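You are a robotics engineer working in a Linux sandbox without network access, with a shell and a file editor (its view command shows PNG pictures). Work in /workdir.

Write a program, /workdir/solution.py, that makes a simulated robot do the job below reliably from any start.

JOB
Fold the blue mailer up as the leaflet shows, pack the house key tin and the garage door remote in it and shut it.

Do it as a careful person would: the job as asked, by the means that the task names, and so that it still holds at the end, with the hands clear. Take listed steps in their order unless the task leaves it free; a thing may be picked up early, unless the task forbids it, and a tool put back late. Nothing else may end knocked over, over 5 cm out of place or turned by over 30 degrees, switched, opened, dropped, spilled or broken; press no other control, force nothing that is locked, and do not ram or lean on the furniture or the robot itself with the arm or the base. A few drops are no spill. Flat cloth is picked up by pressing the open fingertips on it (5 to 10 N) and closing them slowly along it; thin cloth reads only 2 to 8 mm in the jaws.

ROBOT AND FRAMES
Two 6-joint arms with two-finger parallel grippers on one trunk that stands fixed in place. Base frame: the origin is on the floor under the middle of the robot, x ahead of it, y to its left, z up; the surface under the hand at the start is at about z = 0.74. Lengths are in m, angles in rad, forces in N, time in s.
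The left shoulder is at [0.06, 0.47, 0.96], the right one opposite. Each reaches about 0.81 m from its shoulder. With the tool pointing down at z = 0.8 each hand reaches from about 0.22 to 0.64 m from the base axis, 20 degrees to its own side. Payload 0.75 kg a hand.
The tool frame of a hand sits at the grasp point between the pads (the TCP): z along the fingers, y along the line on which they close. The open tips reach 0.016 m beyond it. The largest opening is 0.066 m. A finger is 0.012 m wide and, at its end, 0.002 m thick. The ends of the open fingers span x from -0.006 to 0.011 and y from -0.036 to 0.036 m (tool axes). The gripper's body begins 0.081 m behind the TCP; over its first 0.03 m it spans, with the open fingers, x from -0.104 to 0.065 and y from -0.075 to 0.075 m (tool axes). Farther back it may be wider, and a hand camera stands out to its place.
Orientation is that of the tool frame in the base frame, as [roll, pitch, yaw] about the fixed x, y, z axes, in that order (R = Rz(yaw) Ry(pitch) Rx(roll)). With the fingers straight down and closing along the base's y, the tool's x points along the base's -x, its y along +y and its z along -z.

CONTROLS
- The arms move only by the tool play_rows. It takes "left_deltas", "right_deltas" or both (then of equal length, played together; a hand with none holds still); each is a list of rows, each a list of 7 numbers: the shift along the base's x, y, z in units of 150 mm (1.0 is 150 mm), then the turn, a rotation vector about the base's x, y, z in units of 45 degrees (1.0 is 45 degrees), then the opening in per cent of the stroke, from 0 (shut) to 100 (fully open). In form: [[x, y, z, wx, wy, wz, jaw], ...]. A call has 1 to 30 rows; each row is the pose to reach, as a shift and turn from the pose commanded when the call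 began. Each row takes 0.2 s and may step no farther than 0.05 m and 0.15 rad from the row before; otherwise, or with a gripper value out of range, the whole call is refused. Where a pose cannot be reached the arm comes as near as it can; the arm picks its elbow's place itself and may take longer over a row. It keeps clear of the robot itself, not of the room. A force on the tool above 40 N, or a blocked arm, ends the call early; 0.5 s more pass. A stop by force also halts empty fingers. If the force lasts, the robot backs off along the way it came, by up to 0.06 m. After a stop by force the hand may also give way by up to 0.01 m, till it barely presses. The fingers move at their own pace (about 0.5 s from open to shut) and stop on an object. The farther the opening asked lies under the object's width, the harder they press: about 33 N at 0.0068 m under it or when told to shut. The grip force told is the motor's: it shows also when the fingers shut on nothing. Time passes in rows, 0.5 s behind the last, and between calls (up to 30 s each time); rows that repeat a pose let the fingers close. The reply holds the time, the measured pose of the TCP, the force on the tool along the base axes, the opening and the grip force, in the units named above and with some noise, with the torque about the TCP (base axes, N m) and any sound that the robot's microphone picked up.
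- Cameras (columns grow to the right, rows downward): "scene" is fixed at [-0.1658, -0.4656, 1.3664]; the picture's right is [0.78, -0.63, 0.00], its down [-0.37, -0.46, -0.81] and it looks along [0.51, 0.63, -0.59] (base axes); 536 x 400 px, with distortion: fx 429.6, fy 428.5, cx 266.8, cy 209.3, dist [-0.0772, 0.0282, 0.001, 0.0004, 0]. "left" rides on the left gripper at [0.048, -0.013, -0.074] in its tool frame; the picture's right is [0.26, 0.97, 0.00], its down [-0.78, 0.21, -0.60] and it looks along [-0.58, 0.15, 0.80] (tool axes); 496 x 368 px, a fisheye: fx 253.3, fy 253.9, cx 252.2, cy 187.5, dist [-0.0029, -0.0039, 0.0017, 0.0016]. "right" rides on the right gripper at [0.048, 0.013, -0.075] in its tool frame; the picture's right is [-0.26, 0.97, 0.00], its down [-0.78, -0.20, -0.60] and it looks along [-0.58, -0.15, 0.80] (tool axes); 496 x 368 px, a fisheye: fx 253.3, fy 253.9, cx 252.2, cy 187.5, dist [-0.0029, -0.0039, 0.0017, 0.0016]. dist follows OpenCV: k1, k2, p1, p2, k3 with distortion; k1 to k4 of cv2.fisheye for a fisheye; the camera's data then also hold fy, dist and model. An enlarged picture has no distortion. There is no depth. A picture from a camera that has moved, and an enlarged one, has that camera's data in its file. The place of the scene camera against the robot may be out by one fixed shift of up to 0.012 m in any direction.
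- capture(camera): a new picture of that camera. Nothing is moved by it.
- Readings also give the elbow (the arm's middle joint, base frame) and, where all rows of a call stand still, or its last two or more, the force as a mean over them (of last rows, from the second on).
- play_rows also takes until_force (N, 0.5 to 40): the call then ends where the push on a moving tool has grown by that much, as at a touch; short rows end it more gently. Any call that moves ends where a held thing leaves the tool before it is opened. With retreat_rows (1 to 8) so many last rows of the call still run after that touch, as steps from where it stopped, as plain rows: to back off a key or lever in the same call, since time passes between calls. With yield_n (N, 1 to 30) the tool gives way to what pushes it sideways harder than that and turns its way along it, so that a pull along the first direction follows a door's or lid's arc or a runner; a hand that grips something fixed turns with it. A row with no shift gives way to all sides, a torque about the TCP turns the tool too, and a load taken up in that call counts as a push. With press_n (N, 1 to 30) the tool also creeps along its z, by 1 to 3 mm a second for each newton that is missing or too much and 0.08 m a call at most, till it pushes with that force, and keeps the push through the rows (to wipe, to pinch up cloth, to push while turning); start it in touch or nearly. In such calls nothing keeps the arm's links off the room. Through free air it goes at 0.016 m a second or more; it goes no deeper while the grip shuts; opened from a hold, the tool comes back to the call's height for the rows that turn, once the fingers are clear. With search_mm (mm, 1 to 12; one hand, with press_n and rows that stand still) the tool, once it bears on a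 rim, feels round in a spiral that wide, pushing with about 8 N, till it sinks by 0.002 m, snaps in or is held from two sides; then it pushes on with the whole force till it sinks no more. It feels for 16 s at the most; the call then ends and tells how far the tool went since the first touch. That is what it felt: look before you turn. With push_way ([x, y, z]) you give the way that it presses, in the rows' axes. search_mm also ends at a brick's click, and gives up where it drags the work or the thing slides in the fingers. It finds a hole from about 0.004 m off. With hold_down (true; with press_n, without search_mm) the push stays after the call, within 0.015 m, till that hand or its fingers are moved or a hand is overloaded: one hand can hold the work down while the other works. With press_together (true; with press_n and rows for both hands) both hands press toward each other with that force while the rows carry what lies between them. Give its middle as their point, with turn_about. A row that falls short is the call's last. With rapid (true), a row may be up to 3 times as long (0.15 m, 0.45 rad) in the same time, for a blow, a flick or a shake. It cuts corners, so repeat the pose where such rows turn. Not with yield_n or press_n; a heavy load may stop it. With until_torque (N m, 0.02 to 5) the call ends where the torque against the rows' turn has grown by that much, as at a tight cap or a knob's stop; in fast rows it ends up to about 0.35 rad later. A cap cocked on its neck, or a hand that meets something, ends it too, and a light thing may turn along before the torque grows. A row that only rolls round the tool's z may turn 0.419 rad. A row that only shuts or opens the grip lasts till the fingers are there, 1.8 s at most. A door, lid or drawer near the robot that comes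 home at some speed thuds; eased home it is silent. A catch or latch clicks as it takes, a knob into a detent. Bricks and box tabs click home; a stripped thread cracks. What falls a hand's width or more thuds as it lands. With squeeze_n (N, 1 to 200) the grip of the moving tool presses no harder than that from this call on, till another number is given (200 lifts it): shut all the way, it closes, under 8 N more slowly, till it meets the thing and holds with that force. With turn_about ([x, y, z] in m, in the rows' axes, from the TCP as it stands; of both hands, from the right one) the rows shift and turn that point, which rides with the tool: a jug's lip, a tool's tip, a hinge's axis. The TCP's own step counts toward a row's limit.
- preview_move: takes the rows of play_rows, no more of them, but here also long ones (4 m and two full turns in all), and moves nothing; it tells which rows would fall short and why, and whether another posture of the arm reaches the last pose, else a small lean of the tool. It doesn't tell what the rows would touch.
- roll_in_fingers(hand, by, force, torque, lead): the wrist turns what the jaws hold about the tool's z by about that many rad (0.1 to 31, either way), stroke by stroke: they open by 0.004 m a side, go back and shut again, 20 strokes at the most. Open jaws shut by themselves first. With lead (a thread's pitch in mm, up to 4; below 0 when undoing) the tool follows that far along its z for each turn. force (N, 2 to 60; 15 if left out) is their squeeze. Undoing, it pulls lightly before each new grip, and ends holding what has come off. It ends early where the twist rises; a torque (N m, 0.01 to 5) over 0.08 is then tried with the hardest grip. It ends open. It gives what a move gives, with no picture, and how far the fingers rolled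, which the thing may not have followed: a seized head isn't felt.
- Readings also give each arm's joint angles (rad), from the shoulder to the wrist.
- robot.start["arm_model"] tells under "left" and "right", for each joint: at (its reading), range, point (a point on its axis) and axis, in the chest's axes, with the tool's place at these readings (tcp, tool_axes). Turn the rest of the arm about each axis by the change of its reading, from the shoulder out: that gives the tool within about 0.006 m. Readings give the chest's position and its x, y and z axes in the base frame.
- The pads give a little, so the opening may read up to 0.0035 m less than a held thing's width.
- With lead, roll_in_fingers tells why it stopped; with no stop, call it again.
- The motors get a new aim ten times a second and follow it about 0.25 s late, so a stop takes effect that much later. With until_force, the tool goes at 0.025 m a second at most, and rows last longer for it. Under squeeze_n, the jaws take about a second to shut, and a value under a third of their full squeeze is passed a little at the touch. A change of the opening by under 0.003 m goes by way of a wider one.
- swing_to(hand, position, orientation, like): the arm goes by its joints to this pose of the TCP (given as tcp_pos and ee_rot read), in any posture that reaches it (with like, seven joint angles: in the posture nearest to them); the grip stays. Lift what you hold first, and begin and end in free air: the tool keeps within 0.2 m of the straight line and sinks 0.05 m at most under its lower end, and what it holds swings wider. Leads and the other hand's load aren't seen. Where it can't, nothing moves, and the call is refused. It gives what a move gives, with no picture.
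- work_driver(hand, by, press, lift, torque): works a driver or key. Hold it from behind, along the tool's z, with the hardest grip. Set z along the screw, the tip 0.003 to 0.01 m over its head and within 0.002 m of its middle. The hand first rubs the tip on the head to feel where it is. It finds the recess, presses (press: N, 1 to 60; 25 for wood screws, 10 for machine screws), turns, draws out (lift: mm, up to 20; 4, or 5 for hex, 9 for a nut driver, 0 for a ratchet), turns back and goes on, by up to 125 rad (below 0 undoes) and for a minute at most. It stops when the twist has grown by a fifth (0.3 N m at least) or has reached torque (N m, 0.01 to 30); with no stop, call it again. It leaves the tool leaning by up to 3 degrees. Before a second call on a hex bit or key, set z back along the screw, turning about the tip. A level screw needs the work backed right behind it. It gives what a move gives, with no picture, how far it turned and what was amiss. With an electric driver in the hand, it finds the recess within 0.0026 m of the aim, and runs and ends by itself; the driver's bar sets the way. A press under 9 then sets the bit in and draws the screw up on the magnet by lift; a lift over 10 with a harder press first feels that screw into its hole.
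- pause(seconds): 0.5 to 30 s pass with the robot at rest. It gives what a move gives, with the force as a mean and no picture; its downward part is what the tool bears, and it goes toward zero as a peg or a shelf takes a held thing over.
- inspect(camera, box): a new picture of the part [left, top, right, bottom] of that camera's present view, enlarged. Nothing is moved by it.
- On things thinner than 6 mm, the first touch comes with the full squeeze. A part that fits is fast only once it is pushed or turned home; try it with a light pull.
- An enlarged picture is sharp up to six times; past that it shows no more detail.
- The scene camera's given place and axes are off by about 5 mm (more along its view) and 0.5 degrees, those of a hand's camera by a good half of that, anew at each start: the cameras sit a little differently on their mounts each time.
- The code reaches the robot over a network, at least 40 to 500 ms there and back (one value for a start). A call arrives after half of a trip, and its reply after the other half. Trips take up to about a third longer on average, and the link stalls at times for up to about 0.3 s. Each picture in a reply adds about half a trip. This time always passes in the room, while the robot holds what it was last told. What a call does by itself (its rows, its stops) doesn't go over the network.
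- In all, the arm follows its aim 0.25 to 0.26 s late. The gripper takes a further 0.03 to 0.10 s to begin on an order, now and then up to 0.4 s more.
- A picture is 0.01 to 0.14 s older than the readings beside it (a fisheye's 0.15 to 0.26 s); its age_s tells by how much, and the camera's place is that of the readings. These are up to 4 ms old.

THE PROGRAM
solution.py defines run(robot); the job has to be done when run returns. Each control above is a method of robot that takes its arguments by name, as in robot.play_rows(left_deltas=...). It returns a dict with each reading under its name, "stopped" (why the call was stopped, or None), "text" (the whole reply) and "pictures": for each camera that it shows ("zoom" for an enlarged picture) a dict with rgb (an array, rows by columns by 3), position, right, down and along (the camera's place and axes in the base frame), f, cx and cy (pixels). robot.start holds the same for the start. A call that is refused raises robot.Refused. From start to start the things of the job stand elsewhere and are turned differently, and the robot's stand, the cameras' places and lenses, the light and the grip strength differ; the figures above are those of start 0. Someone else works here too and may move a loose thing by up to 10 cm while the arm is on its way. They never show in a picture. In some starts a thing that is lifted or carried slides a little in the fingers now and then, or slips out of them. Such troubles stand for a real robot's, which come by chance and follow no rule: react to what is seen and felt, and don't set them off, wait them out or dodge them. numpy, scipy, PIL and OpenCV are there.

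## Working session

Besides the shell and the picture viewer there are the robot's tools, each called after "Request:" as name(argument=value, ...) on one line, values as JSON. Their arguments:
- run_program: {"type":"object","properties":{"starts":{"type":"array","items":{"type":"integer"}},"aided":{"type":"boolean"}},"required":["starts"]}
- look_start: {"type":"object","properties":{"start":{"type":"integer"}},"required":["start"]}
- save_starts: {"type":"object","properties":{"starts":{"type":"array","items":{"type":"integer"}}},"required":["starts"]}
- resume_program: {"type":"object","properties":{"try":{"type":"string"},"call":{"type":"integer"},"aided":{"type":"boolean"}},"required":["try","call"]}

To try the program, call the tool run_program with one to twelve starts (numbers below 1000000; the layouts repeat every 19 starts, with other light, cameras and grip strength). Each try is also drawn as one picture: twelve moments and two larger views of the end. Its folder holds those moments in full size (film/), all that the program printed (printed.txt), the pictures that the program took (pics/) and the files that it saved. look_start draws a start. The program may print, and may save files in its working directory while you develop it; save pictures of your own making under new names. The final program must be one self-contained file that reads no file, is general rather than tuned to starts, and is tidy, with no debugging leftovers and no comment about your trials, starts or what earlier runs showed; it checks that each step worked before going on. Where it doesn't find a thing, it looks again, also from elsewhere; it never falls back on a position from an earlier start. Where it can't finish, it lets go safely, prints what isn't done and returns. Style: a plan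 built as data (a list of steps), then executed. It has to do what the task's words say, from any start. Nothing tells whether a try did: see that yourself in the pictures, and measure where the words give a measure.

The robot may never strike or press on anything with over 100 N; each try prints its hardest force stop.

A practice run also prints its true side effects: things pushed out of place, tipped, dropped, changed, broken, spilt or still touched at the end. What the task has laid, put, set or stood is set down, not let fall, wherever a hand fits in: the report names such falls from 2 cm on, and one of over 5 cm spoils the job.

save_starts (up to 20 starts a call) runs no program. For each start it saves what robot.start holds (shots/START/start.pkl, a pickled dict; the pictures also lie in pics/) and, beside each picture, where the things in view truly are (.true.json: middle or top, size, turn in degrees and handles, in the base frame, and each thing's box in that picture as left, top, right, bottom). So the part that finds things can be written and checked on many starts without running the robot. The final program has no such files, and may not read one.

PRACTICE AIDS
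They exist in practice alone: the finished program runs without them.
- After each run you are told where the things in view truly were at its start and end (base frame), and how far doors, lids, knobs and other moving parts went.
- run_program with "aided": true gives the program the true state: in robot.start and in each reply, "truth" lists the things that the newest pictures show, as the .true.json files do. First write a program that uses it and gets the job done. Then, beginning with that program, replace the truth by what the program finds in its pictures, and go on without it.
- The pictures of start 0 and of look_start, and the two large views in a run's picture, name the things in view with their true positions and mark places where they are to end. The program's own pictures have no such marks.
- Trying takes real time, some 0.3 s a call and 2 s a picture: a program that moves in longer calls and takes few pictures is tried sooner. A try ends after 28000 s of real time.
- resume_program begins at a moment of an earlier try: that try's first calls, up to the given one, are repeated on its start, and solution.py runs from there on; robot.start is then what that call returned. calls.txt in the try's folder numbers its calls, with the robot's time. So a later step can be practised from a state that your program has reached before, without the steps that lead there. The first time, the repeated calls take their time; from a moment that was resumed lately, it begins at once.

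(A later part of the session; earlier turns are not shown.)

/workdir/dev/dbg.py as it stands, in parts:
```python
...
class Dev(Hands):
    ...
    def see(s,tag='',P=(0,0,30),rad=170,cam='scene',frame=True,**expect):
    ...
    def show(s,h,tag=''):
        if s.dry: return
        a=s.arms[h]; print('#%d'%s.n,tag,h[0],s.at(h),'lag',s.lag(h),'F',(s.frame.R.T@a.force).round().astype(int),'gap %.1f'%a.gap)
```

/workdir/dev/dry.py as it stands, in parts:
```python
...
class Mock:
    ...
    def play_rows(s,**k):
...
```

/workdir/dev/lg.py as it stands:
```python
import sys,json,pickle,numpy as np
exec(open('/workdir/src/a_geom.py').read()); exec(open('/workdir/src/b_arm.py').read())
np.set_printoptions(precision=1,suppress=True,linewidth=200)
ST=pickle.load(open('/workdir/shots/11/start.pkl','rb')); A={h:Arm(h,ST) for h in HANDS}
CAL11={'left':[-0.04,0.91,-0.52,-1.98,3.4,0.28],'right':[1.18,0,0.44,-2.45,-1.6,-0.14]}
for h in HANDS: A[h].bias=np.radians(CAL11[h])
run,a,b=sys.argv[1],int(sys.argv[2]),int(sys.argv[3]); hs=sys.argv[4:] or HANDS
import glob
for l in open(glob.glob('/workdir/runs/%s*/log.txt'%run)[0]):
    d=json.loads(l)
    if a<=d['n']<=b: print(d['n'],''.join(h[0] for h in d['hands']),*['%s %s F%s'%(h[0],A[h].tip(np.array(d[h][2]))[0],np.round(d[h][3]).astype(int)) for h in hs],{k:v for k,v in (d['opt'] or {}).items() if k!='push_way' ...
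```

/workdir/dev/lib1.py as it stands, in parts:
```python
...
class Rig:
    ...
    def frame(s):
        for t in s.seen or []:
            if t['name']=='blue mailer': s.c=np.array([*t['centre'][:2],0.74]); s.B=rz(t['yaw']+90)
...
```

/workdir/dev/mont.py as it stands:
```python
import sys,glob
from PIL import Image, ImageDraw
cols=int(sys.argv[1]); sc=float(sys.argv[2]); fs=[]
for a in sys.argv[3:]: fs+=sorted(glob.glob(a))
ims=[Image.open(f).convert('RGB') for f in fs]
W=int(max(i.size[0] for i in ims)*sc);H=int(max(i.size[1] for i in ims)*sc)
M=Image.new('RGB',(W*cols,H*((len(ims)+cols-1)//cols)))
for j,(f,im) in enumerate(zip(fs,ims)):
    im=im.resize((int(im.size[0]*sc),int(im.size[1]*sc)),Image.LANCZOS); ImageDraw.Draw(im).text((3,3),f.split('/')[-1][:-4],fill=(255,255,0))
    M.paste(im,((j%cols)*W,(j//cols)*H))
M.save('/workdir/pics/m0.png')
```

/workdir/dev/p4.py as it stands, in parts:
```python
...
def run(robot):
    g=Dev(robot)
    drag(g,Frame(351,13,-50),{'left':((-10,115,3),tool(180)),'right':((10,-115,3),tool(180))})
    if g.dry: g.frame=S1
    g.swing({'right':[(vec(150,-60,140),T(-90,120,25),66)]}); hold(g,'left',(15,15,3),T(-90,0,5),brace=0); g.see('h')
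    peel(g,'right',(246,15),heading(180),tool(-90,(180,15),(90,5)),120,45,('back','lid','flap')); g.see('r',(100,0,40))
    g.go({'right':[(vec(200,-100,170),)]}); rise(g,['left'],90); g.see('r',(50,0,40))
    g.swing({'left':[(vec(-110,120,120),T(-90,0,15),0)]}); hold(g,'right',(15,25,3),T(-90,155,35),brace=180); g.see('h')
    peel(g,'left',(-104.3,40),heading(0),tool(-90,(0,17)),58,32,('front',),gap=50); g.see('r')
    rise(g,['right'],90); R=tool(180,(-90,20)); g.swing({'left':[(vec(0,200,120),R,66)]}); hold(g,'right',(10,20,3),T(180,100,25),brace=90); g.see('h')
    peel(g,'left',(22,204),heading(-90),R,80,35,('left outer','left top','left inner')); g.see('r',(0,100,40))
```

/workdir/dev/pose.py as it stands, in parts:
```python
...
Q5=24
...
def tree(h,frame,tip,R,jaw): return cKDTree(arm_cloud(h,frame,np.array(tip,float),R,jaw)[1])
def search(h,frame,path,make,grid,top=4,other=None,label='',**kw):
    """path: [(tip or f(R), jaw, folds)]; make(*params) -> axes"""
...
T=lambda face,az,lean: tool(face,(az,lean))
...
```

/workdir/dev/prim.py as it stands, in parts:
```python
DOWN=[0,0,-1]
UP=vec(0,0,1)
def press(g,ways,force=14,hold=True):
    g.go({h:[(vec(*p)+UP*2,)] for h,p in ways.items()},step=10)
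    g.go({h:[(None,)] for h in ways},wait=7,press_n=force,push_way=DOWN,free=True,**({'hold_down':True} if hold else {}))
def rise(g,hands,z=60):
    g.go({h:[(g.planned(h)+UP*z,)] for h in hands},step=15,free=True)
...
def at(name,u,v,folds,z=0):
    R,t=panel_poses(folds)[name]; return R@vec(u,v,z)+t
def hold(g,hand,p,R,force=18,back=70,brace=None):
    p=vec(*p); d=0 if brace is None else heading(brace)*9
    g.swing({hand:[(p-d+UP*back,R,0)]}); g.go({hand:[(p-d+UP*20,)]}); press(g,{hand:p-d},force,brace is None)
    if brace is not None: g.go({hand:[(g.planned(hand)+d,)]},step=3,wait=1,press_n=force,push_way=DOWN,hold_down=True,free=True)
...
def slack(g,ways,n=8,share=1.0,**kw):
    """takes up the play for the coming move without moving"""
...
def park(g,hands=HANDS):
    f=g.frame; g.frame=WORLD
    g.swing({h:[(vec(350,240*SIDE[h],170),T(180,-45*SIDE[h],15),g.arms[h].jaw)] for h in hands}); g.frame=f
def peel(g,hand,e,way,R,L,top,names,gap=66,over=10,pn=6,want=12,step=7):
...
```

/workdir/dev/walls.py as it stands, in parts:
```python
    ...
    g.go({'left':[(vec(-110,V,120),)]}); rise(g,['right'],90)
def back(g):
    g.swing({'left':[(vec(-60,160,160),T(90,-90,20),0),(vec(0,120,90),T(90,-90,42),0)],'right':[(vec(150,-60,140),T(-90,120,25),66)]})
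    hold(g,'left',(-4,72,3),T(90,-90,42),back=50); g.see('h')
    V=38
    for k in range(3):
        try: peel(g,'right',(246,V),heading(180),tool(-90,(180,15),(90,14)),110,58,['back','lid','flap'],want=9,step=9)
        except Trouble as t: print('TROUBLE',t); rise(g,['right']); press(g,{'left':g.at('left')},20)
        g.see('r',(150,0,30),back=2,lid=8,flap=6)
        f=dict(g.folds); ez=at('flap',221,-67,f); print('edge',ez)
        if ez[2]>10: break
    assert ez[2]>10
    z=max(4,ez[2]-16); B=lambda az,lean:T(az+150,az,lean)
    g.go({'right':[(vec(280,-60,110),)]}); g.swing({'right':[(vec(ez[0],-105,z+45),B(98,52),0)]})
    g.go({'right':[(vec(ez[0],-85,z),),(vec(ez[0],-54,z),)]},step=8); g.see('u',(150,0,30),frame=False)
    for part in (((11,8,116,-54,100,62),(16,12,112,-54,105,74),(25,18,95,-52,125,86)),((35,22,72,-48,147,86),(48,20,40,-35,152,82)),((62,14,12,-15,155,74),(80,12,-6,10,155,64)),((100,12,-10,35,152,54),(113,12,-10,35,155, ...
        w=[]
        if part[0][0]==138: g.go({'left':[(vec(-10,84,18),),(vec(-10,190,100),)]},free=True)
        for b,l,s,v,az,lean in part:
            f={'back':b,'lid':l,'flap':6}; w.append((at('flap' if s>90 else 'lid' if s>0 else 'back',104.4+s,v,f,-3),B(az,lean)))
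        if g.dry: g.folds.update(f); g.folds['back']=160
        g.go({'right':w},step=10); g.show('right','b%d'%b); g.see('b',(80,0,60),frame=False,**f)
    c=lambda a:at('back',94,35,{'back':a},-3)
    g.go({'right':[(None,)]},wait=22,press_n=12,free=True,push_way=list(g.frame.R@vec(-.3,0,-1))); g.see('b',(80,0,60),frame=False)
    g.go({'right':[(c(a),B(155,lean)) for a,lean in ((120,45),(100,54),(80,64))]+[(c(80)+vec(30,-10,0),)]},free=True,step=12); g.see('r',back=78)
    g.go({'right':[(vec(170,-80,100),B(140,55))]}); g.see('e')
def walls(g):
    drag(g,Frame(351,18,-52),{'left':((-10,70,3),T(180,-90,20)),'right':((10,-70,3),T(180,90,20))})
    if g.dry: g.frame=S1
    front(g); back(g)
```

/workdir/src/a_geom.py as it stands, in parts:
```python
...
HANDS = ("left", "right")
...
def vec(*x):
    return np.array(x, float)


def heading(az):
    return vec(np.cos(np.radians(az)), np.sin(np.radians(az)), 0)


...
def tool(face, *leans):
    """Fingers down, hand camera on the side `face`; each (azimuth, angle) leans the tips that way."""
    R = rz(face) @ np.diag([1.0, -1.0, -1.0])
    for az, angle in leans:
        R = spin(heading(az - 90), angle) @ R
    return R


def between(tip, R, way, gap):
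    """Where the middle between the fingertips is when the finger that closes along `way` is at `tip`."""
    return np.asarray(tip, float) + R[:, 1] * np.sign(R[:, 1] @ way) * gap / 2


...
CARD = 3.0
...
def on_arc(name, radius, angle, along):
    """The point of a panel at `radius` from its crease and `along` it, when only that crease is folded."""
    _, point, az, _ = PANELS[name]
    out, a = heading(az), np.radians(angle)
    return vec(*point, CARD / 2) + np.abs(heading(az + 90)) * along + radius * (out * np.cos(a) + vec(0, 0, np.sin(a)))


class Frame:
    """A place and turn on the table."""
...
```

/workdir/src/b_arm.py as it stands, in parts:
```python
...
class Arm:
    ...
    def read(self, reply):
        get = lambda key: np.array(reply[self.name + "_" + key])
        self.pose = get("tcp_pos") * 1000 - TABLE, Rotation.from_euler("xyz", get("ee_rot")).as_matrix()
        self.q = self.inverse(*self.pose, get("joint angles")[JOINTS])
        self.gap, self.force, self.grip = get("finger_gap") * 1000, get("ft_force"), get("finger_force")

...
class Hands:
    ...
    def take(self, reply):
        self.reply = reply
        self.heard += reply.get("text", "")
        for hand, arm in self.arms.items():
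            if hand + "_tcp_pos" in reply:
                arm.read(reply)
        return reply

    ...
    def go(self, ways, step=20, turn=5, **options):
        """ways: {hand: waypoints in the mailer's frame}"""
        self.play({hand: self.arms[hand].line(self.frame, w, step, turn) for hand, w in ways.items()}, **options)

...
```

```bash
cd /workdir; cat >> src/a_geom.py <<'E'
def hooked(name, radius, angle, along, R, lap):
    """Where a fingertip is that reaches `lap` under the edge of a panel, whichever of the two touches the other."""
    edge = on_arc(name, radius, angle, along)
    inward = (on_arc(name, 0, angle, along) - edge) / radius
    outside = (on_arc(name, radius, angle - 1, along) - edge) / np.radians(radius)
    finger = R[:, 2] / np.hypot(R[:, 2] @ inward, R[:, 2] @ outside)
    return edge + outside * (CARD / 2 + lap * max(0, finger @ outside)) \
        + inward * lap * (finger @ inward if finger @ outside > 0 else 1)


E
cat > /tmp/s.py <<'E'
exec(open('/workdir/dev/pose.py').read())
F=Frame(370,0,-30); V=40
stroke=[(lambda R,a=a,j=j:between(hooked('front',58,a,V,R,11),R,heading(0),j),j,{'front':a}) for a,j in ((13,30),(40,30),(70,30),(100,20),(138,0))]
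Rh=T(130,150,24); O=tree('right',F,(22,5,3),Rh,0)
r2=search('left',F,stroke,lambda f,l,s:tool(f,(0,l),(90,s)),[(-120,-105,-90,-75,75,90,105),(28,34,40),(-36,-28,-20,-10)],label='stroke',top=8,other=O,near=24)
E
python3 /tmp/s.py
```

```text
stroke (90, 40, -36) 1 q5#3; (75, 40, -36) -1 table#0; (-105, 40, -36) -1 table#0; (-90, 28, -36) -3 q5#3; (-120, 40, -36) -3 table#0; (-105, 28, -36) -3 q5#2; (105, 28, -36) -4 q6#0; (-120, 28, -36) -4 q5#2
```

```bash
cd /workdir; cat > /tmp/s.py <<'E'
exec(open('/workdir/dev/pose.py').read()); Q5=16
F=Frame(370,0,-30); V=40
Rh=T(130,150,24); O=tree('right',F,(22,5,3),Rh,0)
for a,j in ((13,30),(40,30),(70,30),(100,20),(138,0)):
  stroke=[(lambda R,a=a,j=j:between(hooked('front',58,a,V,R,11),R,heading(0),j),j,{'front':a})]
  r2=search('left',F,stroke,lambda f,l,s:tool(f,(0,l),(90,s)),[(-105,-90),(36,) if a<20 else (0,10,20,30),(-32,-24,-16,-8)],label=str(a),top=5,other=O,near=24)
E
python3 /tmp/s.py
```

```text
13 (-105, 36, -32) 7 table#0; (-90, 36, -32) 2 table#0; (-105, 36, -8) -3 q5#0; (-90, 36, -24) -4 q4#0; (-90, 36, -8) -4 q5#0
40 (-90, 10, -8) 24 front@d25#0; (-105, 10, -8) 22 front@d25#0; (-90, 10, -16) 19 front@d25#0; (-105, 10, -16) 16 front@d25#0; (-90, 0, -16) 15 other#0
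70 (-105, 20, -8) 21 q5#0; (-90, 10, -16) 21 front@d25#0; (-90, 20, -8) 21 q5#0; (-105, 10, -8) 21 other#0; (-90, 10, -8) 19 other#0
100 (-105, 20, -8) 26 q5#0; (-90, 20, -8) 26 q5#0; (-90, 20, -32) 21 q5#0; (-105, 20, -32) 19 front@d25#0; (-90, 10, -32) 18 front@d25#0
138 (-105, 20, -32) 22 q5#0; (-90, 20, -32) 21 front@d25#0; (-90, 10, -32) 16 front@d25#0; (-105, 20, -24) 15 q5#0; (-90, 20, -24) 15 q5#0
```

```bash
cd /workdir; python3 - <<'E'
s=open('dev/walls.py').read()
i=s.index('def back(g)')
s='''S1=Frame(370,0,-30)
def front(g):
    park(g,['left']); hold(g,'right',(22,5,3),T(130,150,24),20); g.see('h')
    V=30
    for k in range(3):
        try: peel(g,'left',(-104.3,V),heading(0),tool(-90,(0,13)),58,30,['front'],gap=50,over=10,want=13)
        except Trouble as t: print('TROUBLE',t); rise(g,['left']); press(g,{'right':g.at('right')},20)
        g.see('r',front=14)
        if g.folds['front']>8: break
    assert g.folds['front']>8
    V=40
    def c(a,lean=None,jaw=None,lap=11,d=(0,0,0)):
        R=tool(-102,(0,np.interp(a,(15,50,138),(34,20,15))),(90,-28)); jaw=np.interp(a,(70,120),(30,0))
        return between(hooked('front',58,a,V,R,lap),R,heading(0),jaw)+d,R,jaw
    a0=g.folds['front']; p,R,j=c(a0); p=between(vec(-104-12,V,4),R,heading(0),j)
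    g.go({'left':[(p+UP*50,R,j),(p+UP*15,),(p,)]},step=10); g.show('left','low')
    g.go({'left':[(p+vec(22,0,0),)]},step=4); g.show('left','under')
    g.go({'left':[c(a) for a in (30,45,60,75,90,105,120,138)]},step=8); g.show('left','138'); g.see('f',frame=False,front=138)
    g.go({'left':[(None,)]},wait=22,press_n=12,free=True); g.show('left','pressed'); g.see('f',frame=False)
    g.go({'left':[c(a)[:1] for a in (120,100,80,60)]},free=True,step=12); g.see('r',front=78)
    g.go({'left':[(vec(-110,V,120),)]}); rise(g,['right'],90)
'''+s[i:]
s=s.replace("Frame(351,18,-52)","Frame(370,-8,-36)")
open('dev/walls.py','w').write(s)
E
./mk dev/prim.py dev/walls.py dev/x.py; python3 dev/dry.py
```

```text
#5 drag:388 (13 rows)  r q[ 54  34 105   1  22  93] q5min 22 

#23 front:453 (13 rows)  l q[ 54  29 130 163  19 -49] q5min 1 
#24 front:454 (6 rows)  l.finger/front=3@6
#25 front:455 (15 rows)  l q[45 37 96 47 29 61] q5min 11 l.finger/front=2@1
#26 front:456 (23 rows)  l.finger/front=2@1
TROUBLE the right hand cannot reach [582. -81.  58.] (joints [ 29.  75.  11.  22.  91. -31.])
edge [219. -67.  25.]
#41 back:472 (11 rows)  r.finger/flap=2@11
#44 back:479 (8 rows)  r q[ 30  65  54  68  82 -88] q5min 82 
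#46 back:475 (8 rows)  l.finger/LW=2@1Traceback (most recent call last):
  File "/workdir/dev/dry.py", line 83, in <module>
    m=Mock(); M['run'](m); print('time %.0f s, %d calls'%(m.t,m.dry.n))
              ~~~~~~~~^^^
  File "/workdir/solution.py", line 488, in run
    def run(robot): walls(Dev(robot))
                    ~~~~~^^^^^^^^^^^^
  File "/workdir/solution.py", line 487, in walls
    front(g); back(g)
              ~~~~^^^
  File "/workdir/solution.py", line 482, in back
    g.go({'right':[(c(a),B(155,lean)) for a,lean in ((120,45),(100,54),(80,64))]+[(c(80)+vec(30,-10,0),)]},free=True,step=12); g.see('r',back=78)
    ~~~~^^^^^^^^^^^^^^^^^^^^^^^^^^^^^^^^^^^^^^^^^^^^^^^^^^^^^^^^^^^^^^^^^^^^^^^^^^^^^^^^^^^^^^^^^^^^^^^^^^^^^^^^^^^^^^^^^^^^^
  File "/workdir/solution.py", line 292, in go
    self.play({hand: self.arms[hand].line(self.frame, w, step, turn) for hand, w in ways.items()}, **options)
                     ~~~~~~~~~~~~~~~~~~~~^^^^^^^^^^^^^^^^^^^^^^^^^^^
  File "/workdir/solution.py", line 230, in line
    q = self.solve(p + (p1 - p) * k, rodrigues(w * k) @ R, q)
  File "/workdir/solution.py", line 215, in solve
    raise Trouble("the %s hand cannot reach %s (joints %s)" % (self.name, p.round(), np.degrees(q).round()))
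<run_path>.Trouble: the right hand cannot reach [434.   3.  48.] (joints [ 32.  69.  43.  65.  82. -81.])
```

```bash
cd /workdir; cat > /tmp/s.py <<'E'
exec(open('/workdir/dev/pose.py').read()); Q5=24
F=Frame(370,20,-45); V=-28
e=lambda a:at('front',-104.3,V,{'front':a},1.5)
peel=[(lambda R,p=p:between(p,R,heading(0),50),50,{'front':a}) for p,a in ((e(0)-vec(10,0,0),0),(e(35),35))]
r=search('right',F,peel,lambda f,l,s:tool(f,(0,l),(90,s)),[(-90,90),(12,16,20),(0,6,12)],label='peel')
V=-40
stroke=[(lambda R,a=a,j=j:between(hooked('front',58,a,V,R,11),R,heading(0),j),j,{'front':a}) for a,j in ((13,30),(40,30),(70,30),(100,12),(138,0))]
r2=search('right',F,stroke,lambda f,l,s:tool(f,(0,l),(90,s)),[(-105,-90,-75,75,90,105),(28,34,40),(0,10,20,30)],label='stroke',top=6,near=24)
Rp=tool(r[0][1][0],(0,r[0][1][1]),(90,r[0][1][2])); Rs=tool(r2[0][1][0],(0,r2[0][1][1]),(90,r2[0][1][2]))
O=[tree('right',F,peel[1][0](Rp),Rp,50),tree('right',F,stroke[3][0](Rs),Rs,12),tree('right',F,stroke[4][0](Rs),Rs,0)]
for p in ((22,5,3),(25,15,3)): search('left',F,[(p,0,{'front':a}) for a in (35,100,138)],T,[range(-180,180,30),range(-180,0,20),(10,18,26,34)],other=O,label=str(p))
E
python3 /tmp/s.py
```

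```text
peel (-90, 12, 6) 6 stand#0; (-90, 16, 6) 2 stand#0; (-90, 12, 12) -1 stand#0; (-90, 20, 6) -3 stand#0
stroke (-105, 28, 10) -8 stand#0; (-105, 28, 20) -8 stand#0; (-105, 28, 30) -8 stand#0; (-105, 34, 20) -8 stand#0; (-105, 34, 30) -8 stand#0; (-105, 40, 20) -8 stand#0
(22, 5, 3) (150, -100, 34) 4 q2#0; (-180, -100, 34) 3 front@d61#2; (90, -100, 34) 3 front@d61#2; (-30, -100, 34) 3 front@d38#2
(25, 15, 3) (-90, -100, 18) 7 other#0; (-180, -100, 18) 7 other#0; (-120, -100, 18) 6 other#2; (-150, -100, 18) 5 front@d44#2
```

```bash
cd /workdir; python3 - <<'E'
s=open('dev/walls.py').read()
s=s.replace("R=tool(-102,(0,np.interp(a,(15,50,138),(34,20,15))),(90,-28)); jaw=np.interp(a,(70,120),(30,0))","R=tool(-95,(0,np.interp(a,(15,50,138),(15,15,12))),(90,np.interp(a,(70,138),(0,-18)))); jaw=np.interp(a,(50,100),(40,0))")
s=s.replace("return between(hooked('front',58,a,V,R,lap),R,heading(0),jaw)+d,R,jaw","return between(hooked('front',58,a,V,R,lap),R,heading(0),jaw)+heading(0)*np.interp(a,(30,70),(7,0)),R,jaw")
s=s.replace("g.go({'left':[(p+vec(22,0,0),)]},step=4)","g.go({'left':[(p+vec(20,0,0),)]},step=4); slack(g,{'left':UP*10},6)")
s=s.replace("S1=Frame(370,0,-30)","import os\nS1=Frame(*eval(os.environ.get('S1','362,8,-43')))").replace("Frame(370,-8,-36)","Frame(362,0,-54)")
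s=s.replace("    V=38\n","    V=30\n")
open('dev/walls.py','w').write(s)
E
./mk dev/prim.py dev/walls.py dev/x.py; for s in 362,8,-43 365,0,-38; do echo == $s; S1=$s python3 dev/dry.py 8 2>&1 | grep -v '^$\|finger/front' | cut -c1-150 | tail -12; done
```

```text
== 362,8,-43
#14 peel:426 (8 rows)  l q[ 57  32 107  -5  26 109] q5min 26 
#15 peel:429 (12 rows)  l q[ 57  34 101  -4  28 108] q5min 26 
edge [219. -67.  25.]
#52 back:473 (11 rows)  r.finger/flap=2@11
#57 back:476 (8 rows)  l.finger/LW=2@1
time 144 s, 61 calls
== 365,0,-38
edge [219. -67.  25.]
#52 back:473 (11 rows)  r.finger/flap=2@11
#57 back:476 (8 rows)  l.finger/LW=2@1
time 144 s, 61 calls
```

```bash
cd /workdir; python3 - <<'E'
s=open('dev/walls.py').read()
s=s.replace("'362,8,-43'","'365,3,-40'").replace("Frame(362,0,-54)","Frame(360,-8,-47)").replace("{'left':((-10,70,3),T(180,-90,20)),'right':((10,-70,3),T(180,90,20))}","{'left':((-10,115,3),tool(180)),'right':((10,-115,3),tool(180))}")
open('dev/walls.py','w').write(s)
E
./mk dev/prim.py dev/walls.py dev/x.py; python3 dev/dry.py 2>&1 | grep -v '^$\|finger/front' | cut -c1-150 | tail
```

```text
#14 peel:426 (8 rows)  l q[ 58  32 105  -6  27 115] q5min 27 
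edge [219. -67.  25.]
#52 back:473 (11 rows)  r.finger/flap=2@11
#57 back:476 (8 rows)  l.finger/LW=2@1
time 143 s, 61 calls
```

Request:
run_program(starts=[11], aided=true)

```text
start 11: the program crashed; ended at 65 s after 37 calls; force stops 3, the hardest at 40 N; side effects: keybox is still touched; picture: runs/037_start11/film.png
truly, at the start (base frame, m): blue mailer middle [0.37, 0.053, 0.741], turned -97.0 degrees; house key tin middle [0.443, 0.358, 0.748], turned 157.0 degrees; blue mailer inside top [0.373, 0.052, 0.743], turned -97.0 degrees; garage door remote middle [0.381, -0.262, 0.748], turned -5.0 degrees; blue mailer right wall top middle [0.353, -0.091, 0.741], turned to -0.0 degrees (shut 90.0, open 0.0); blue mailer right outer wall middle [0.356, -0.059, 0.741], turned to -0.0 degrees (shut 90.0, open 0.0); blue mailer right inner wall middle [0.349, -0.122, 0.741], turned to -0.0 degrees (shut 90.0, open 0.0); blue mailer right front ear middle [0.284, -0.038, 0.741], turned to -0.0 degrees (shut 90.0, open 0.0); blue mailer right back ear middle [0.431, -0.055, 0.741], turned to 0.0 degrees (shut 90.0, open 0.0); blue mailer front wall middle [0.295, 0.062, 0.741], turned to 0.0 degrees (shut 90.0, open 0.0); blue mailer back wall middle [0.445, 0.044, 0.741], turned to -0.0 degrees (shut 90.0, open 0.0); blue mailer right lid wing middle [0.507, -0.057, 0.741], turned to 0.0 degrees (shut 90.0, open 0.0); blue mailer lid middle [0.518, 0.035, 0.741], turned to -0.0 degrees (shut 90.0, open 0.0); blue mailer left front ear middle [0.308, 0.161, 0.741], turned to -0.0 degrees (shut 90.0, open 0.0); blue mailer left outer wall middle [0.383, 0.164, 0.741], turned to -0.0 degrees (shut 90.0, open 0.0); blue mailer left wall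 top middle [0.387, 0.197, 0.741], turned to -0.0 degrees (shut 90.0, open 0.0)
truly, at the end (base frame, m): blue mailer middle [0.4, 0.037, 0.741], turned -131.0 degrees; house key tin middle [0.443, 0.358, 0.748], turned 157.0 degrees; blue mailer inside top [0.403, 0.034, 0.743], turned -131.0 degrees; garage door remote middle [0.381, -0.262, 0.748], turned -5.0 degrees; blue mailer back wall middle [0.457, -0.013, 0.742], turned to 0.0 degrees (shut 90.0, open 0.0); blue mailer front wall middle [0.343, 0.086, 0.742], turned to 0.1 degrees (shut 90.0, open 0.0); blue mailer left back ear middle [0.521, 0.064, 0.742], turned to 0.2 degrees (shut 90.0, open 0.0); blue mailer left front ear middle [0.41, 0.161, 0.742], turned to 0.1 degrees (shut 90.0, open 0.0); blue mailer right back ear middle [0.39, -0.087, 0.742], turned to 0.1 degrees (shut 90.0, open 0.0); blue mailer left outer wall middle [0.474, 0.122, 0.742], turned to 0.2 degrees (shut 90.0, open 0.0); blue mailer right outer wall middle [0.326, -0.048, 0.742], turned to 0.0 degrees (shut 90.0, open 0.0); blue mailer lid middle [0.513, -0.061, 0.742], turned to -0.1 degrees (shut 90.0, open 0.0); blue mailer right front ear middle [0.279, 0.01, 0.742], turned to 0.4 degrees (shut 90.0, open 0.0); blue mailer left wall top middle [0.495, 0.146, 0.742], turned to 0.1 degrees (shut 90.0, open 0.0); blue mailer left lid wing middle [0.574, 0.009, 0.742], turned to 0.0 degrees (shut 90.0, open 0.0); blue mailer right wall top middle [0.305, -0.073, 0.742], turned to 0.2 degrees (shut 90.0, open 0.0)
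truly, parts that move: blue mailer right wall top turns from 90 (shut) to 0 (open) degrees: -0 at the start, -0 to 0.5 on the way, 0.2 at the end; blue mailer right outer wall turns from 90 (shut) to 0 (open) degrees: -0 at the start, -0 to 0.2 on the way, 0 at the end; blue mailer right inner wall turns from 90 (shut) to 0 (open) degrees: -0 at the start, -0 to -0 on the way, -0 at the end; blue mailer right front ear turns from 90 (shut) to 0 (open) degrees: -0 at the start, -0 to 0.4 on the way, 0.4 at the end; blue mailer right back ear turns from 90 (shut) to 0 (open) degrees: 0 at the start, 0 to 0.1 on the way, 0.1 at the end; blue mailer front wall turns from 90 (shut) to 0 (open) degrees: 0 at the start, 0 to 0.2 on the way, 0.1 at the end; blue mailer back wall turns from 90 (shut) to 0 (open) degrees: -0 at the start, -0 to 0.2 on the way, 0 at the end; blue mailer right lid wing turns from 90 (shut) to 0 (open) degrees: 0 at the start, 0 to 0.1 on the way, 0.1 at the end
#7 01drag  @363,5,-41
#13 02h  @367,11,-41
dn -8,-1 F3,7; 
TROUBLE stopped in row 11 (right hand): the force on the tool passed its limit at 40 N (the readings are from after the stop); the commanded pose is now the measured one
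#21 03r  @378,22,-41
dn -12,-1 F-2,3; 
TROUBLE stopped in row 13 (right hand): the force on the tool passed its limit at 40 N (the readings are from after the stop); the commanded pose is now the measured one
#29 04r  @388,30,-41
dn -13,-2 F-1,6; 
TROUBLE stopped in row 13 (right hand): the force on the tool passed its limit at 40 N (the readings are from after the stop); the commanded pose is now the measured one
#37 05r  @400,37,-41
Traceback (most recent call last):
  File "solution.py", line 489, in run
    def run(robot): walls(Dev(robot))
                    ~~~~~^^^^^^^^^^^^
  File "solution.py", line 488, in walls
    front(g); back(g)
    ~~~~~^^^
  File "solution.py", line 448, in front
    assert g.folds['front']>8
           ^^^^^^^^^^^^^^^^^^
AssertionError
```

```bash
cd /workdir; python3 dev/lg.py 037 11 17;  awk '/^#1[267] /,/^chest/' runs/037_start11/texts.txt | grep -v 'elbow\|chest\|_rot\|allow' | cut -c1-200; awk '/^#12 /,/^#13 /' runs/037_start11/texts.txt | tail -5 | cut -c1-400; awk '/^#16 /,/^#17 /' runs/037_start11/texts.txt | tail -4 | cut -c1-400; sed -n '16,17p' runs/037_start11/calls.txt | cut -c1-300
```

```text
11 r l [353.2 238.7 181.6] F[ 2 -2  0] r [380.1  -5.2   6.4] F[-2 -1  2] 
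12 r l [353.1 238.9 181.7] F[ 2 -2 -1] r [383.3   1.6   3. ] F[ -6 -10  20] {'press_n': 20, 'hold_down': True}
14 l l [316.9  94.5  52.5] F[-2  3  1] r [383.6   2.    3.1] F[-6 -9 20] 
15 l l [321.6  92.9   9.3] F[-1  0  2] r [384.1   2.3   3. ] F[-6 -9 20] 
16 l l [321.6  93.5   4.3] F[-3  2  7] r [384.4   2.7   3. ] F[-6 -8 20] {'press_n': 6}
17 l l [325.1  88.9   3.8] F[-1  0 -1] r [384.1   4.5   4.3] F[-1  0  1] {'press_n': 6}
#12 t: 23.2
left_tcp_pos: [0.3538, 0.2325, 0.9438]
left_ft_force: [2.4, -2.0, -0.8]
left_mean force: [2.36, -2.03, -0.73]
left_moment: [0.09, 0.01, 0.0]
left_finger_gap: 0.0001
left_finger_force: 23.3
left_joint angles: [0.658, -0.059, 0.0, 2.082, 0.059, 0.78, 0.658]
right_tcp_pos: [0.3887, -0.0072, 0.762]
right_ft_force: [-6.1, -9.8, 19.9]
right_mean force: [-5.11, -8.07, 15.29]
right_still pressing with: 20
right_moment: [-0.08, 0.11, 0.06]
right_finger_gap: 0.0
right_finger_force: 25.8
right_joint angles: [0.817, 0.878, 0.0, 1.272, 0.548, 0.836, 2.114]
#16 t: 30.1
left_tcp_pos: [0.3197, 0.0838, 0.7672]
left_ft_force: [-2.7, 2.2, 6.9]
left_mean force: [-3.38, 4.29, 9.37]
left_moment: [0.01, 0.14, -0.06]
left_finger_gap: 0.0506
left_finger_force: 0.6
left_joint angles: [1.007, 0.565, 0.0, 1.84, -0.147, 0.475, 2.004]
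right_tcp_pos: [0.3898, -0.0062, 0.7619]
right_ft_force: [-6.1, -7.9, 20.3]
right_mean force: [-5.87, -8.75, 20.52]
right_still pressing with: 20
right_moment: [-0.06, 0.08, 0.06]
right_finger_gap: 0.0
right_finger_force: 25.5
right_joint angles: [0.817, 0.88, 0.0, 1.271, 0.55, 0.834, 2.112]
#17 t: 33.0
left_tcp_pos: [0.3237, 0.0785, 0.7665]
left_ft_force: [-0.9, 0.3, -0.8]
left_moment: [-0.09, -0.08, -0.04]
left_finger_gap: 0.0505
left_finger_force: 0.0
left_joint angles: [1.004, 0.593, 0.0, 1.775, -0.117, 0.546, 1.965]
right_tcp_pos: [0.3895, -0.0045, 0.7632]
right_ft_force: [-0.7, 0.4, 0.9]
right_moment: [0.05, -0.1, -0.08]
right_finger_gap: 0.0142
right_finger_force: 0.0
right_joint angles: [0.819, 0.88, 0.0, 1.269, 0.557, 0.831, 2.105]
right_elbow: [0.2563, -0.2705, 1.0856]
right joints allow a turn about the tool's z of: [1.047, -5.061]
chest position: [-0.0003, -0.0002, 0.9599]
chest axes: [[1.0, 0.0, 0.0004], [0.0, 1.0, 0.0001], [-0.0004, -0.0001, 1.0]]
stops so far: 3, the hardest at 40 N
left joints allow a turn about the tool's z of: [5.061, -1.047]
chest position: [-0.0004, -0.0002, 0.9599]
chest axes: [[1.0, 0.0, 0.0005], [0.0, 1.0, 0.0002], [-0.0005, -0.0002, 1.0]]
#17 t: 33.0
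16 30.1 s play_rows
17 33.0 s play_rows
```

```bash
cd /workdir; cat > dev/x.py <<'E'
def run(robot):
    g=Dev(robot); g.frame=Frame(367,11,-41)
    for h in HANDS: g.arms[h].jaw=50 if h=='left' else 0
    for k in range(11):
        r=g.take(robot.play_rows(left_deltas=[[*(g.frame.R@vec(2,0,0)/150),0,0,0,50/.66]],press_n=6,push_way=DOWN))
        print(k,*['%s %s F%s'%(h[0],g.at(h),(g.frame.R.T@g.arms[h].force).round()) for h in HANDS],r['stopped'] or '',r.get('right_still pressing with'))
        if r['stopped']: break
    g.see('e',(-50,0,20),100)
E
./mk dev/prim.py dev/x.py
```

```text
(no output)
```

Request:
resume_program(try="037_start11", call=16, aided=true)

```text
start 11: the program ran to its end; ended at 37 s after 8 calls; force stops 1, the hardest at 40 N; side effects: keybox front is still touched; picture: runs/038_start11/film.png
truly, at the start (base frame, m): blue mailer middle [0.37, 0.053, 0.741], turned -97.0 degrees; house key tin middle [0.443, 0.358, 0.748], turned 157.0 degrees; blue mailer inside top [0.373, 0.052, 0.743], turned -97.0 degrees; garage door remote middle [0.381, -0.262, 0.748], turned -5.0 degrees; blue mailer right wall top middle [0.353, -0.091, 0.741], turned to -0.0 degrees (shut 90.0, open 0.0); blue mailer right outer wall middle [0.356, -0.059, 0.741], turned to -0.0 degrees (shut 90.0, open 0.0); blue mailer right inner wall middle [0.349, -0.122, 0.741], turned to -0.0 degrees (shut 90.0, open 0.0); blue mailer right front ear middle [0.284, -0.038, 0.741], turned to -0.0 degrees (shut 90.0, open 0.0); blue mailer right back ear middle [0.431, -0.055, 0.741], turned to 0.0 degrees (shut 90.0, open 0.0); blue mailer front wall middle [0.295, 0.062, 0.741], turned to 0.0 degrees (shut 90.0, open 0.0); blue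 mailer back wall middle [0.445, 0.044, 0.741], turned to -0.0 degrees (shut 90.0, open 0.0); blue mailer right lid wing middle [0.507, -0.057, 0.741], turned to 0.0 degrees (shut 90.0, open 0.0); blue mailer lid middle [0.518, 0.035, 0.741], turned to -0.0 degrees (shut 90.0, open 0.0); blue mailer left front ear middle [0.308, 0.161, 0.741], turned to -0.0 degrees (shut 90.0, open 0.0); blue mailer left outer wall middle [0.383, 0.164, 0.741], turned to -0.0 degrees (shut 90.0, open 0.0); blue mailer left wall top middle [0.387, 0.197, 0.741], turned to -0.0 degrees (shut 90.0, open 0.0)
truly, at the end (base frame, m): blue mailer middle [0.371, 0.013, 0.742], turned -128.0 degrees; house key tin middle [0.443, 0.358, 0.748], turned 157.0 degrees; blue mailer inside top [0.375, 0.011, 0.743], turned -128.0 degrees; garage door remote middle [0.381, -0.262, 0.748], turned -5.0 degrees; blue mailer front wall middle [0.312, 0.06, 0.742], turned to -0.1 degrees (shut 90.0, open 0.0); blue mailer back wall middle [0.431, -0.033, 0.742], turned to 0.1 degrees (shut 90.0, open 0.0); blue mailer left front ear middle [0.375, 0.138, 0.742], turned to 0.1 degrees (shut 90.0, open 0.0); blue mailer right back ear middle [0.368, -0.111, 0.742], turned to 0.1 degrees (shut 90.0, open 0.0); blue mailer right outer wall middle [0.302, -0.075, 0.742], turned to 0.1 degrees (shut 90.0, open 0.0); blue mailer left outer wall middle [0.441, 0.102, 0.742], turned to 0.3 degrees (shut 90.0, open 0.0); blue mailer left back ear middle [0.491, 0.046, 0.742], turned to 0.1 degrees (shut 90.0, open 0.0); blue mailer lid middle [0.489, -0.079, 0.742], turned to -0.0 degrees (shut 90.0, open 0.0); blue mailer left wall top middle [0.461, 0.127, 0.742], turned to 0.3 degrees (shut 90.0, open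 0.0); blue mailer right front ear middle [0.251, -0.02, 0.742], turned to 0.1 degrees (shut 90.0, open 0.0); blue mailer right wall top middle [0.282, -0.101, 0.742], turned to 0.4 degrees (shut 90.0, open 0.0); blue mailer right lid wing middle [0.431, -0.152, 0.742], turned to 0.0 degrees (shut 90.0, open 0.0)
truly, parts that move: blue mailer right wall top turns from 90 (shut) to 0 (open) degrees: -0 at the start, -0 to 0.5 on the way, 0.4 at the end; blue mailer right outer wall turns from 90 (shut) to 0 (open) degrees: -0 at the start, -0 to 0.1 on the way, 0.1 at the end; blue mailer right inner wall turns from 90 (shut) to 0 (open) degrees: -0 at the start, -0 to -0 on the way, -0 at the end; blue mailer right front ear turns from 90 (shut) to 0 (open) degrees: -0 at the start, -0 to 0.1 on the way, 0.1 at the end; blue mailer right back ear turns from 90 (shut) to 0 (open) degrees: 0 at the start, 0 to 0.1 on the way, 0.1 at the end; blue mailer front wall turns from 90 (shut) to 0 (open) degrees: 0 at the start, -0.1 to 0.1 on the way, -0.1 at the end; blue mailer back wall turns from 90 (shut) to 0 (open) degrees: -0 at the start, -0 to 0.1 on the way, 0.1 at the end; blue mailer right lid wing turns from 90 (shut) to 0 (open) degrees: 0 at the start, 0 to 0 on the way, 0 at the end
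0 l [-87.9  32.5   6.4] F[-6.  1.  4.] r [18.7  4.8  2.9] F[  3. -11.  22.]  20
1 l [-87.5  32.4   6.4] F[-12.   2.  10.] r [18.8  4.9  2.9] F[ 2. -9. 20.]  20
2 l [-87.3  32.6   6.4] F[-14.   2.  10.] r [18.9  5.   2.9] F[ 2. -9. 21.]  20
3 l [-87.2  32.7   6.2] F[-17.   2.  11.] r [19.   5.   2.9] F[  2. -10.  21.]  20
4 l [-86.8  32.8   5.9] F[-17.   3.  11.] r [19.1  5.   2.9] F[ 2. -9. 20.]  20
5 l [-86.1  32.9   6. ] F[-19.   3.  10.] r [19.9  5.5  3. ] F[ 3. -7. 20.]  20
6 l [-83.7  32.9   5.9] F[ 1. -1.  7.] r [19.2  6.4  4.5] F[-0. -1.  2.] stopped in row 1 (right hand): the force on the tool passed its limit at 40 N (the readings are from after the stop); the commanded pose is now the measured one None
#8 01e  @371,13,-38
```

```bash
cd /workdir
python3 - <<'E'
s=open('dev/walls.py').read()
s=s.replace("hold(g,'right',(22,5,3),T(130,150,24),20)","hold(g,'right',(22,5,3),T(130,150,24),13)").replace("gap=50,over=10,want=13)","gap=50,over=9,want=11,pn=3)").replace("press(g,{'right':g.at('right')},20)","press(g,{'right':g.at('right')},13,False)")
s=s.replace("T(90,-90,42),back=50)","T(90,-90,42),14,back=50)").replace("press(g,{'left':g.at('left')},20)","press(g,{'left':g.at('left')},13,False)").replace("want=9,step=9)","want=9,step=9,pn=3)")
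open('dev/walls.py','w').write(s)
E
echo 'def run(robot): walls(Dev(robot))' > dev/x.py; ./mk dev/prim.py dev/walls.py dev/x.py
```

```text
(no output)
```

Request:
run_program(starts=[11], aided=true)

```text
start 11: the program crashed; ended at 128 s after 77 calls; force stops 0; side effects: keybox front is still touched; picture: runs/039_start11/film.png
truly, at the start (base frame, m): blue mailer middle [0.37, 0.053, 0.741], turned -97.0 degrees; house key tin middle [0.443, 0.358, 0.748], turned 157.0 degrees; blue mailer inside top [0.373, 0.052, 0.743], turned -97.0 degrees; garage door remote middle [0.381, -0.262, 0.748], turned -5.0 degrees; blue mailer right wall top middle [0.353, -0.091, 0.741], turned to -0.0 degrees (shut 90.0, open 0.0); blue mailer right outer wall middle [0.356, -0.059, 0.741], turned to -0.0 degrees (shut 90.0, open 0.0); blue mailer right inner wall middle [0.349, -0.122, 0.741], turned to -0.0 degrees (shut 90.0, open 0.0); blue mailer right front ear middle [0.284, -0.038, 0.741], turned to -0.0 degrees (shut 90.0, open 0.0); blue mailer right back ear middle [0.431, -0.055, 0.741], turned to 0.0 degrees (shut 90.0, open 0.0); blue mailer front wall middle [0.295, 0.062, 0.741], turned to 0.0 degrees (shut 90.0, open 0.0); blue mailer back wall middle [0.445, 0.044, 0.741], turned to -0.0 degrees (shut 90.0, open 0.0); blue mailer right lid wing middle [0.507, -0.057, 0.741], turned to 0.0 degrees (shut 90.0, open 0.0); blue mailer lid middle [0.518, 0.035, 0.741], turned to -0.0 degrees (shut 90.0, open 0.0); blue mailer left front ear middle [0.308, 0.161, 0.741], turned to -0.0 degrees (shut 90.0, open 0.0); blue mailer left outer wall middle [0.383, 0.164, 0.741], turned to -0.0 degrees (shut 90.0, open 0.0); blue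 mailer left wall top middle [0.387, 0.197, 0.741], turned to -0.0 degrees (shut 90.0, open 0.0)
truly, at the end (base frame, m): blue mailer middle [0.441, 0.116, 0.742], turned 44.0 degrees; house key tin middle [0.456, 0.388, 0.748], turned -177.0 degrees; blue mailer inside top [0.438, 0.119, 0.743], turned 44.0 degrees; garage door remote middle [0.381, -0.262, 0.748], turned -5.0 degrees; blue mailer front wall middle [0.475, 0.082, 0.77], turned to 85.9 degrees (shut 90.0, open 0.0); blue mailer left front ear middle [0.403, 0.012, 0.769], turned to 0.1 degrees (shut 90.0, open 0.0); blue mailer left outer wall middle [0.36, 0.038, 0.742], turned to 0.1 degrees (shut 90.0, open 0.0); blue mailer left wall top middle [0.337, 0.015, 0.742], turned to 0.2 degrees (shut 90.0, open 0.0); blue mailer right front ear middle [0.547, 0.151, 0.769], turned to -1.5 degrees (shut 90.0, open 0.0); blue mailer back wall middle [0.388, 0.171, 0.742], turned to 0.1 degrees (shut 90.0, open 0.0); blue mailer left back ear middle [0.318, 0.1, 0.742], turned to 0.2 degrees (shut 90.0, open 0.0); blue mailer left inner wall middle [0.315, -0.007, 0.742], turned to -0.0 degrees (shut 90.0, open 0.0); blue mailer right outer wall middle [0.522, 0.195, 0.742], turned to 0.8 degrees (shut 90.0, open 0.0); blue mailer right back ear middle [0.461, 0.239, 0.742], turned to 1.3 degrees (shut 90.0, open 0.0); blue mailer right wall top middle [0.545, 0.218, 0.743], turned to 4.0 degrees (shut 90.0, open 0.0); blue mailer lid middle [0.337, 0.224, 0.742], turned to 0.1 degrees (shut 90.0, open 0.0)
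truly, parts that move: blue mailer right wall top turns from 90 (shut) to 0 (open) degrees: -0 at the start, -0 to 16.3 on the way, 4 at the end; blue mailer right outer wall turns from 90 (shut) to 0 (open) degrees: -0 at the start, -0.1 to 3.3 on the way, 0.8 at the end; blue mailer right inner wall turns from 90 (shut) to 0 (open) degrees: -0 at the start, -0 to 12.3 on the way, 12.3 at the end; blue mailer right front ear turns from 90 (shut) to 0 (open) degrees: -0 at the start, -1.6 to 0.1 on the way, -1.5 at the end; blue mailer right back ear turns from 90 (shut) to 0 (open) degrees: 0 at the start, 0 to 4.6 on the way, 1.3 at the end; blue mailer front wall turns from 90 (shut) to 0 (open) degrees: 0 at the start, 0 to 127.8 on the way, 85.9 at the end; blue mailer back wall turns from 90 (shut) to 0 (open) degrees: -0 at the start, -12.5 to 29.9 on the way, 0.1 at the end; blue mailer right lid wing turns from 90 (shut) to 0 (open) degrees: 0 at the start, 0 to 0.9 on the way, 0.9 at the end
#7 01drag  @366,6,-41
#13 02h  @368,10,-41
dn -9,-2 F6,8; in -1,-2 F16,6; sl 1,-1 F9,-3;  1,0 F7,-5 2 sh5;  2,4 F10,-5 6 sh6;  3,9 F9,-5 11 sh6;  5,15 F10,-5 17 sh6;  19,35 F-0,-3 2 sh6; 
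#30 08r  @375,9,-42
dn -14,-2 F-3,2; in 0,-2 F18,4; sl 2,-1 F12,-2;  2,-0 F9,-3 4 sh6;  3,5 F10,-4 10 sh6;  5,12 F11,-4 17 sh6;  7,20 F11,-3 25 sh6;  14,31 F10,-1 39 sh6; 
#47 14r front=15 @380,7,-43
#48 low l [-99.2  42.5   9.4] lag [-2.4  4.3  0.2] F [1 0 3] gap 39.5
#50 under l [-82.4  41.7   7.1] lag [-5.6  3.5 -2. ] F [-8  1  0] gap 40.5
#51 138 l [-17.   43.5  35.9] lag [-4.4  3.5  1.8] F [-16   2  11] gap 12.2
#52 15f front=124 @384,5,-46
#53 pressed l [-14.4  43.3  34.3] lag [0. 0. 0.] F [-11   3  12] gap 12.6
#54 16f front=128 @384,5,-46
#56 17r front=84 @384,5,-46
#65 18h front=78 RFE=-2 RT=4 @440,117,134
TROUBLE the right hand cannot reach [264. 259.  58.] (joints [  74.   70.   22.    2.  107. -132.])
#69 19r front=87 @440,117,134
edge [221.  -67.    0.5]
TROUBLE the right hand cannot reach [264. 259.  58.] (joints [  74.   70.   22.    2.  107. -132.])
#73 20r  @441,117,134
edge [221.  -67.    0.5]
TROUBLE the right hand cannot reach [265. 259.  58.] (joints [  73.   70.   22.    2.  107. -132.])
#77 21r front=86 @441,116,134
edge [221.  -67.    0.5]
Traceback (most recent call last):
  File "solution.py", line 489, in run
    def run(robot): walls(Dev(robot))
                    ~~~~~^^^^^^^^^^^^
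  File "solution.py", line 488, in walls
    front(g); back(g)
              ~~~~^^^
  File "solution.py", line 470, in back
    assert ez[2]>10
           ^^^^^^^^
AssertionError
```

```bash
cd /workdir; python3 dev/lg.py 039 55 64; sed -n '55,65p' runs/039_start11/calls.txt | tr '\n' ';'; ls runs/039_start11/film; python3 dev/mont.py 3 0.75 runs/039_start11/15f.png runs/039_start11/17r.png runs/039_start11/18h.png
```

```text
55 l l [374.2  73.6  48.6] F[5 5 7] r [396.8  -4.5   2.9] F[ 3 -6 15] 
57 l l [330.4 109.1 103.9] F[  8 -12 -12] r [376.5  12.5   7.6] F[-4  7 13] 
58 r l [328.3 110.2 111.3] F[ 3 -2 -1] r [382.8  -3.8  76.3] F[ 0  0 -2] 
59 lr l [431.1 137.8 145.2] F[-6  2  2] r [ 448.1 -145.7  144.1] F[ 5  4 -1] 
60 lr l [462.1  85.9  78.8] F[-7  4  2] r [ 447.9 -146.2  144.3] F[4 2 0] 
61 l l [431.3  56.6  52.8] F[ 8 -3  1] r [ 448.  -146.4  144.3] F[ 5  2 -1] 
62 l l [437.3  49.6  51.6] F[-7  5 21] r [ 448.  -146.6  144.4] F[ 3  2 -1] 
63 l l [442.7  44.1  49.7] F[-6  4 26] r [ 448.  -146.7  144.6] F[2 2 0] 
64 l l [441.1  46.1  50.6] F[ 2 -3 18] r [ 448.2 -146.7  144.9] F[ 3  3 -1] {'press_n': 14, 'hold_down': True}
55 94.3 s play_rows;56 94.5 s inspect;57 96.3 s play_rows;58 98.3 s play_rows;59 104.1 s play_rows;60 106.6 s play_rows;61 107.9 s play_rows;62 109.0 s play_rows;63 110.1 s play_rows;64 112.5 s play_rows;65 112.7 s inspect;00_0s.png
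01_12s.png
02_26s.png
03_33s.png
04_46s.png
05_59s.png
06_72s.png
07_86s.png
08_98s.png
09_104s.png
10_118s.png
11_128s.png
```

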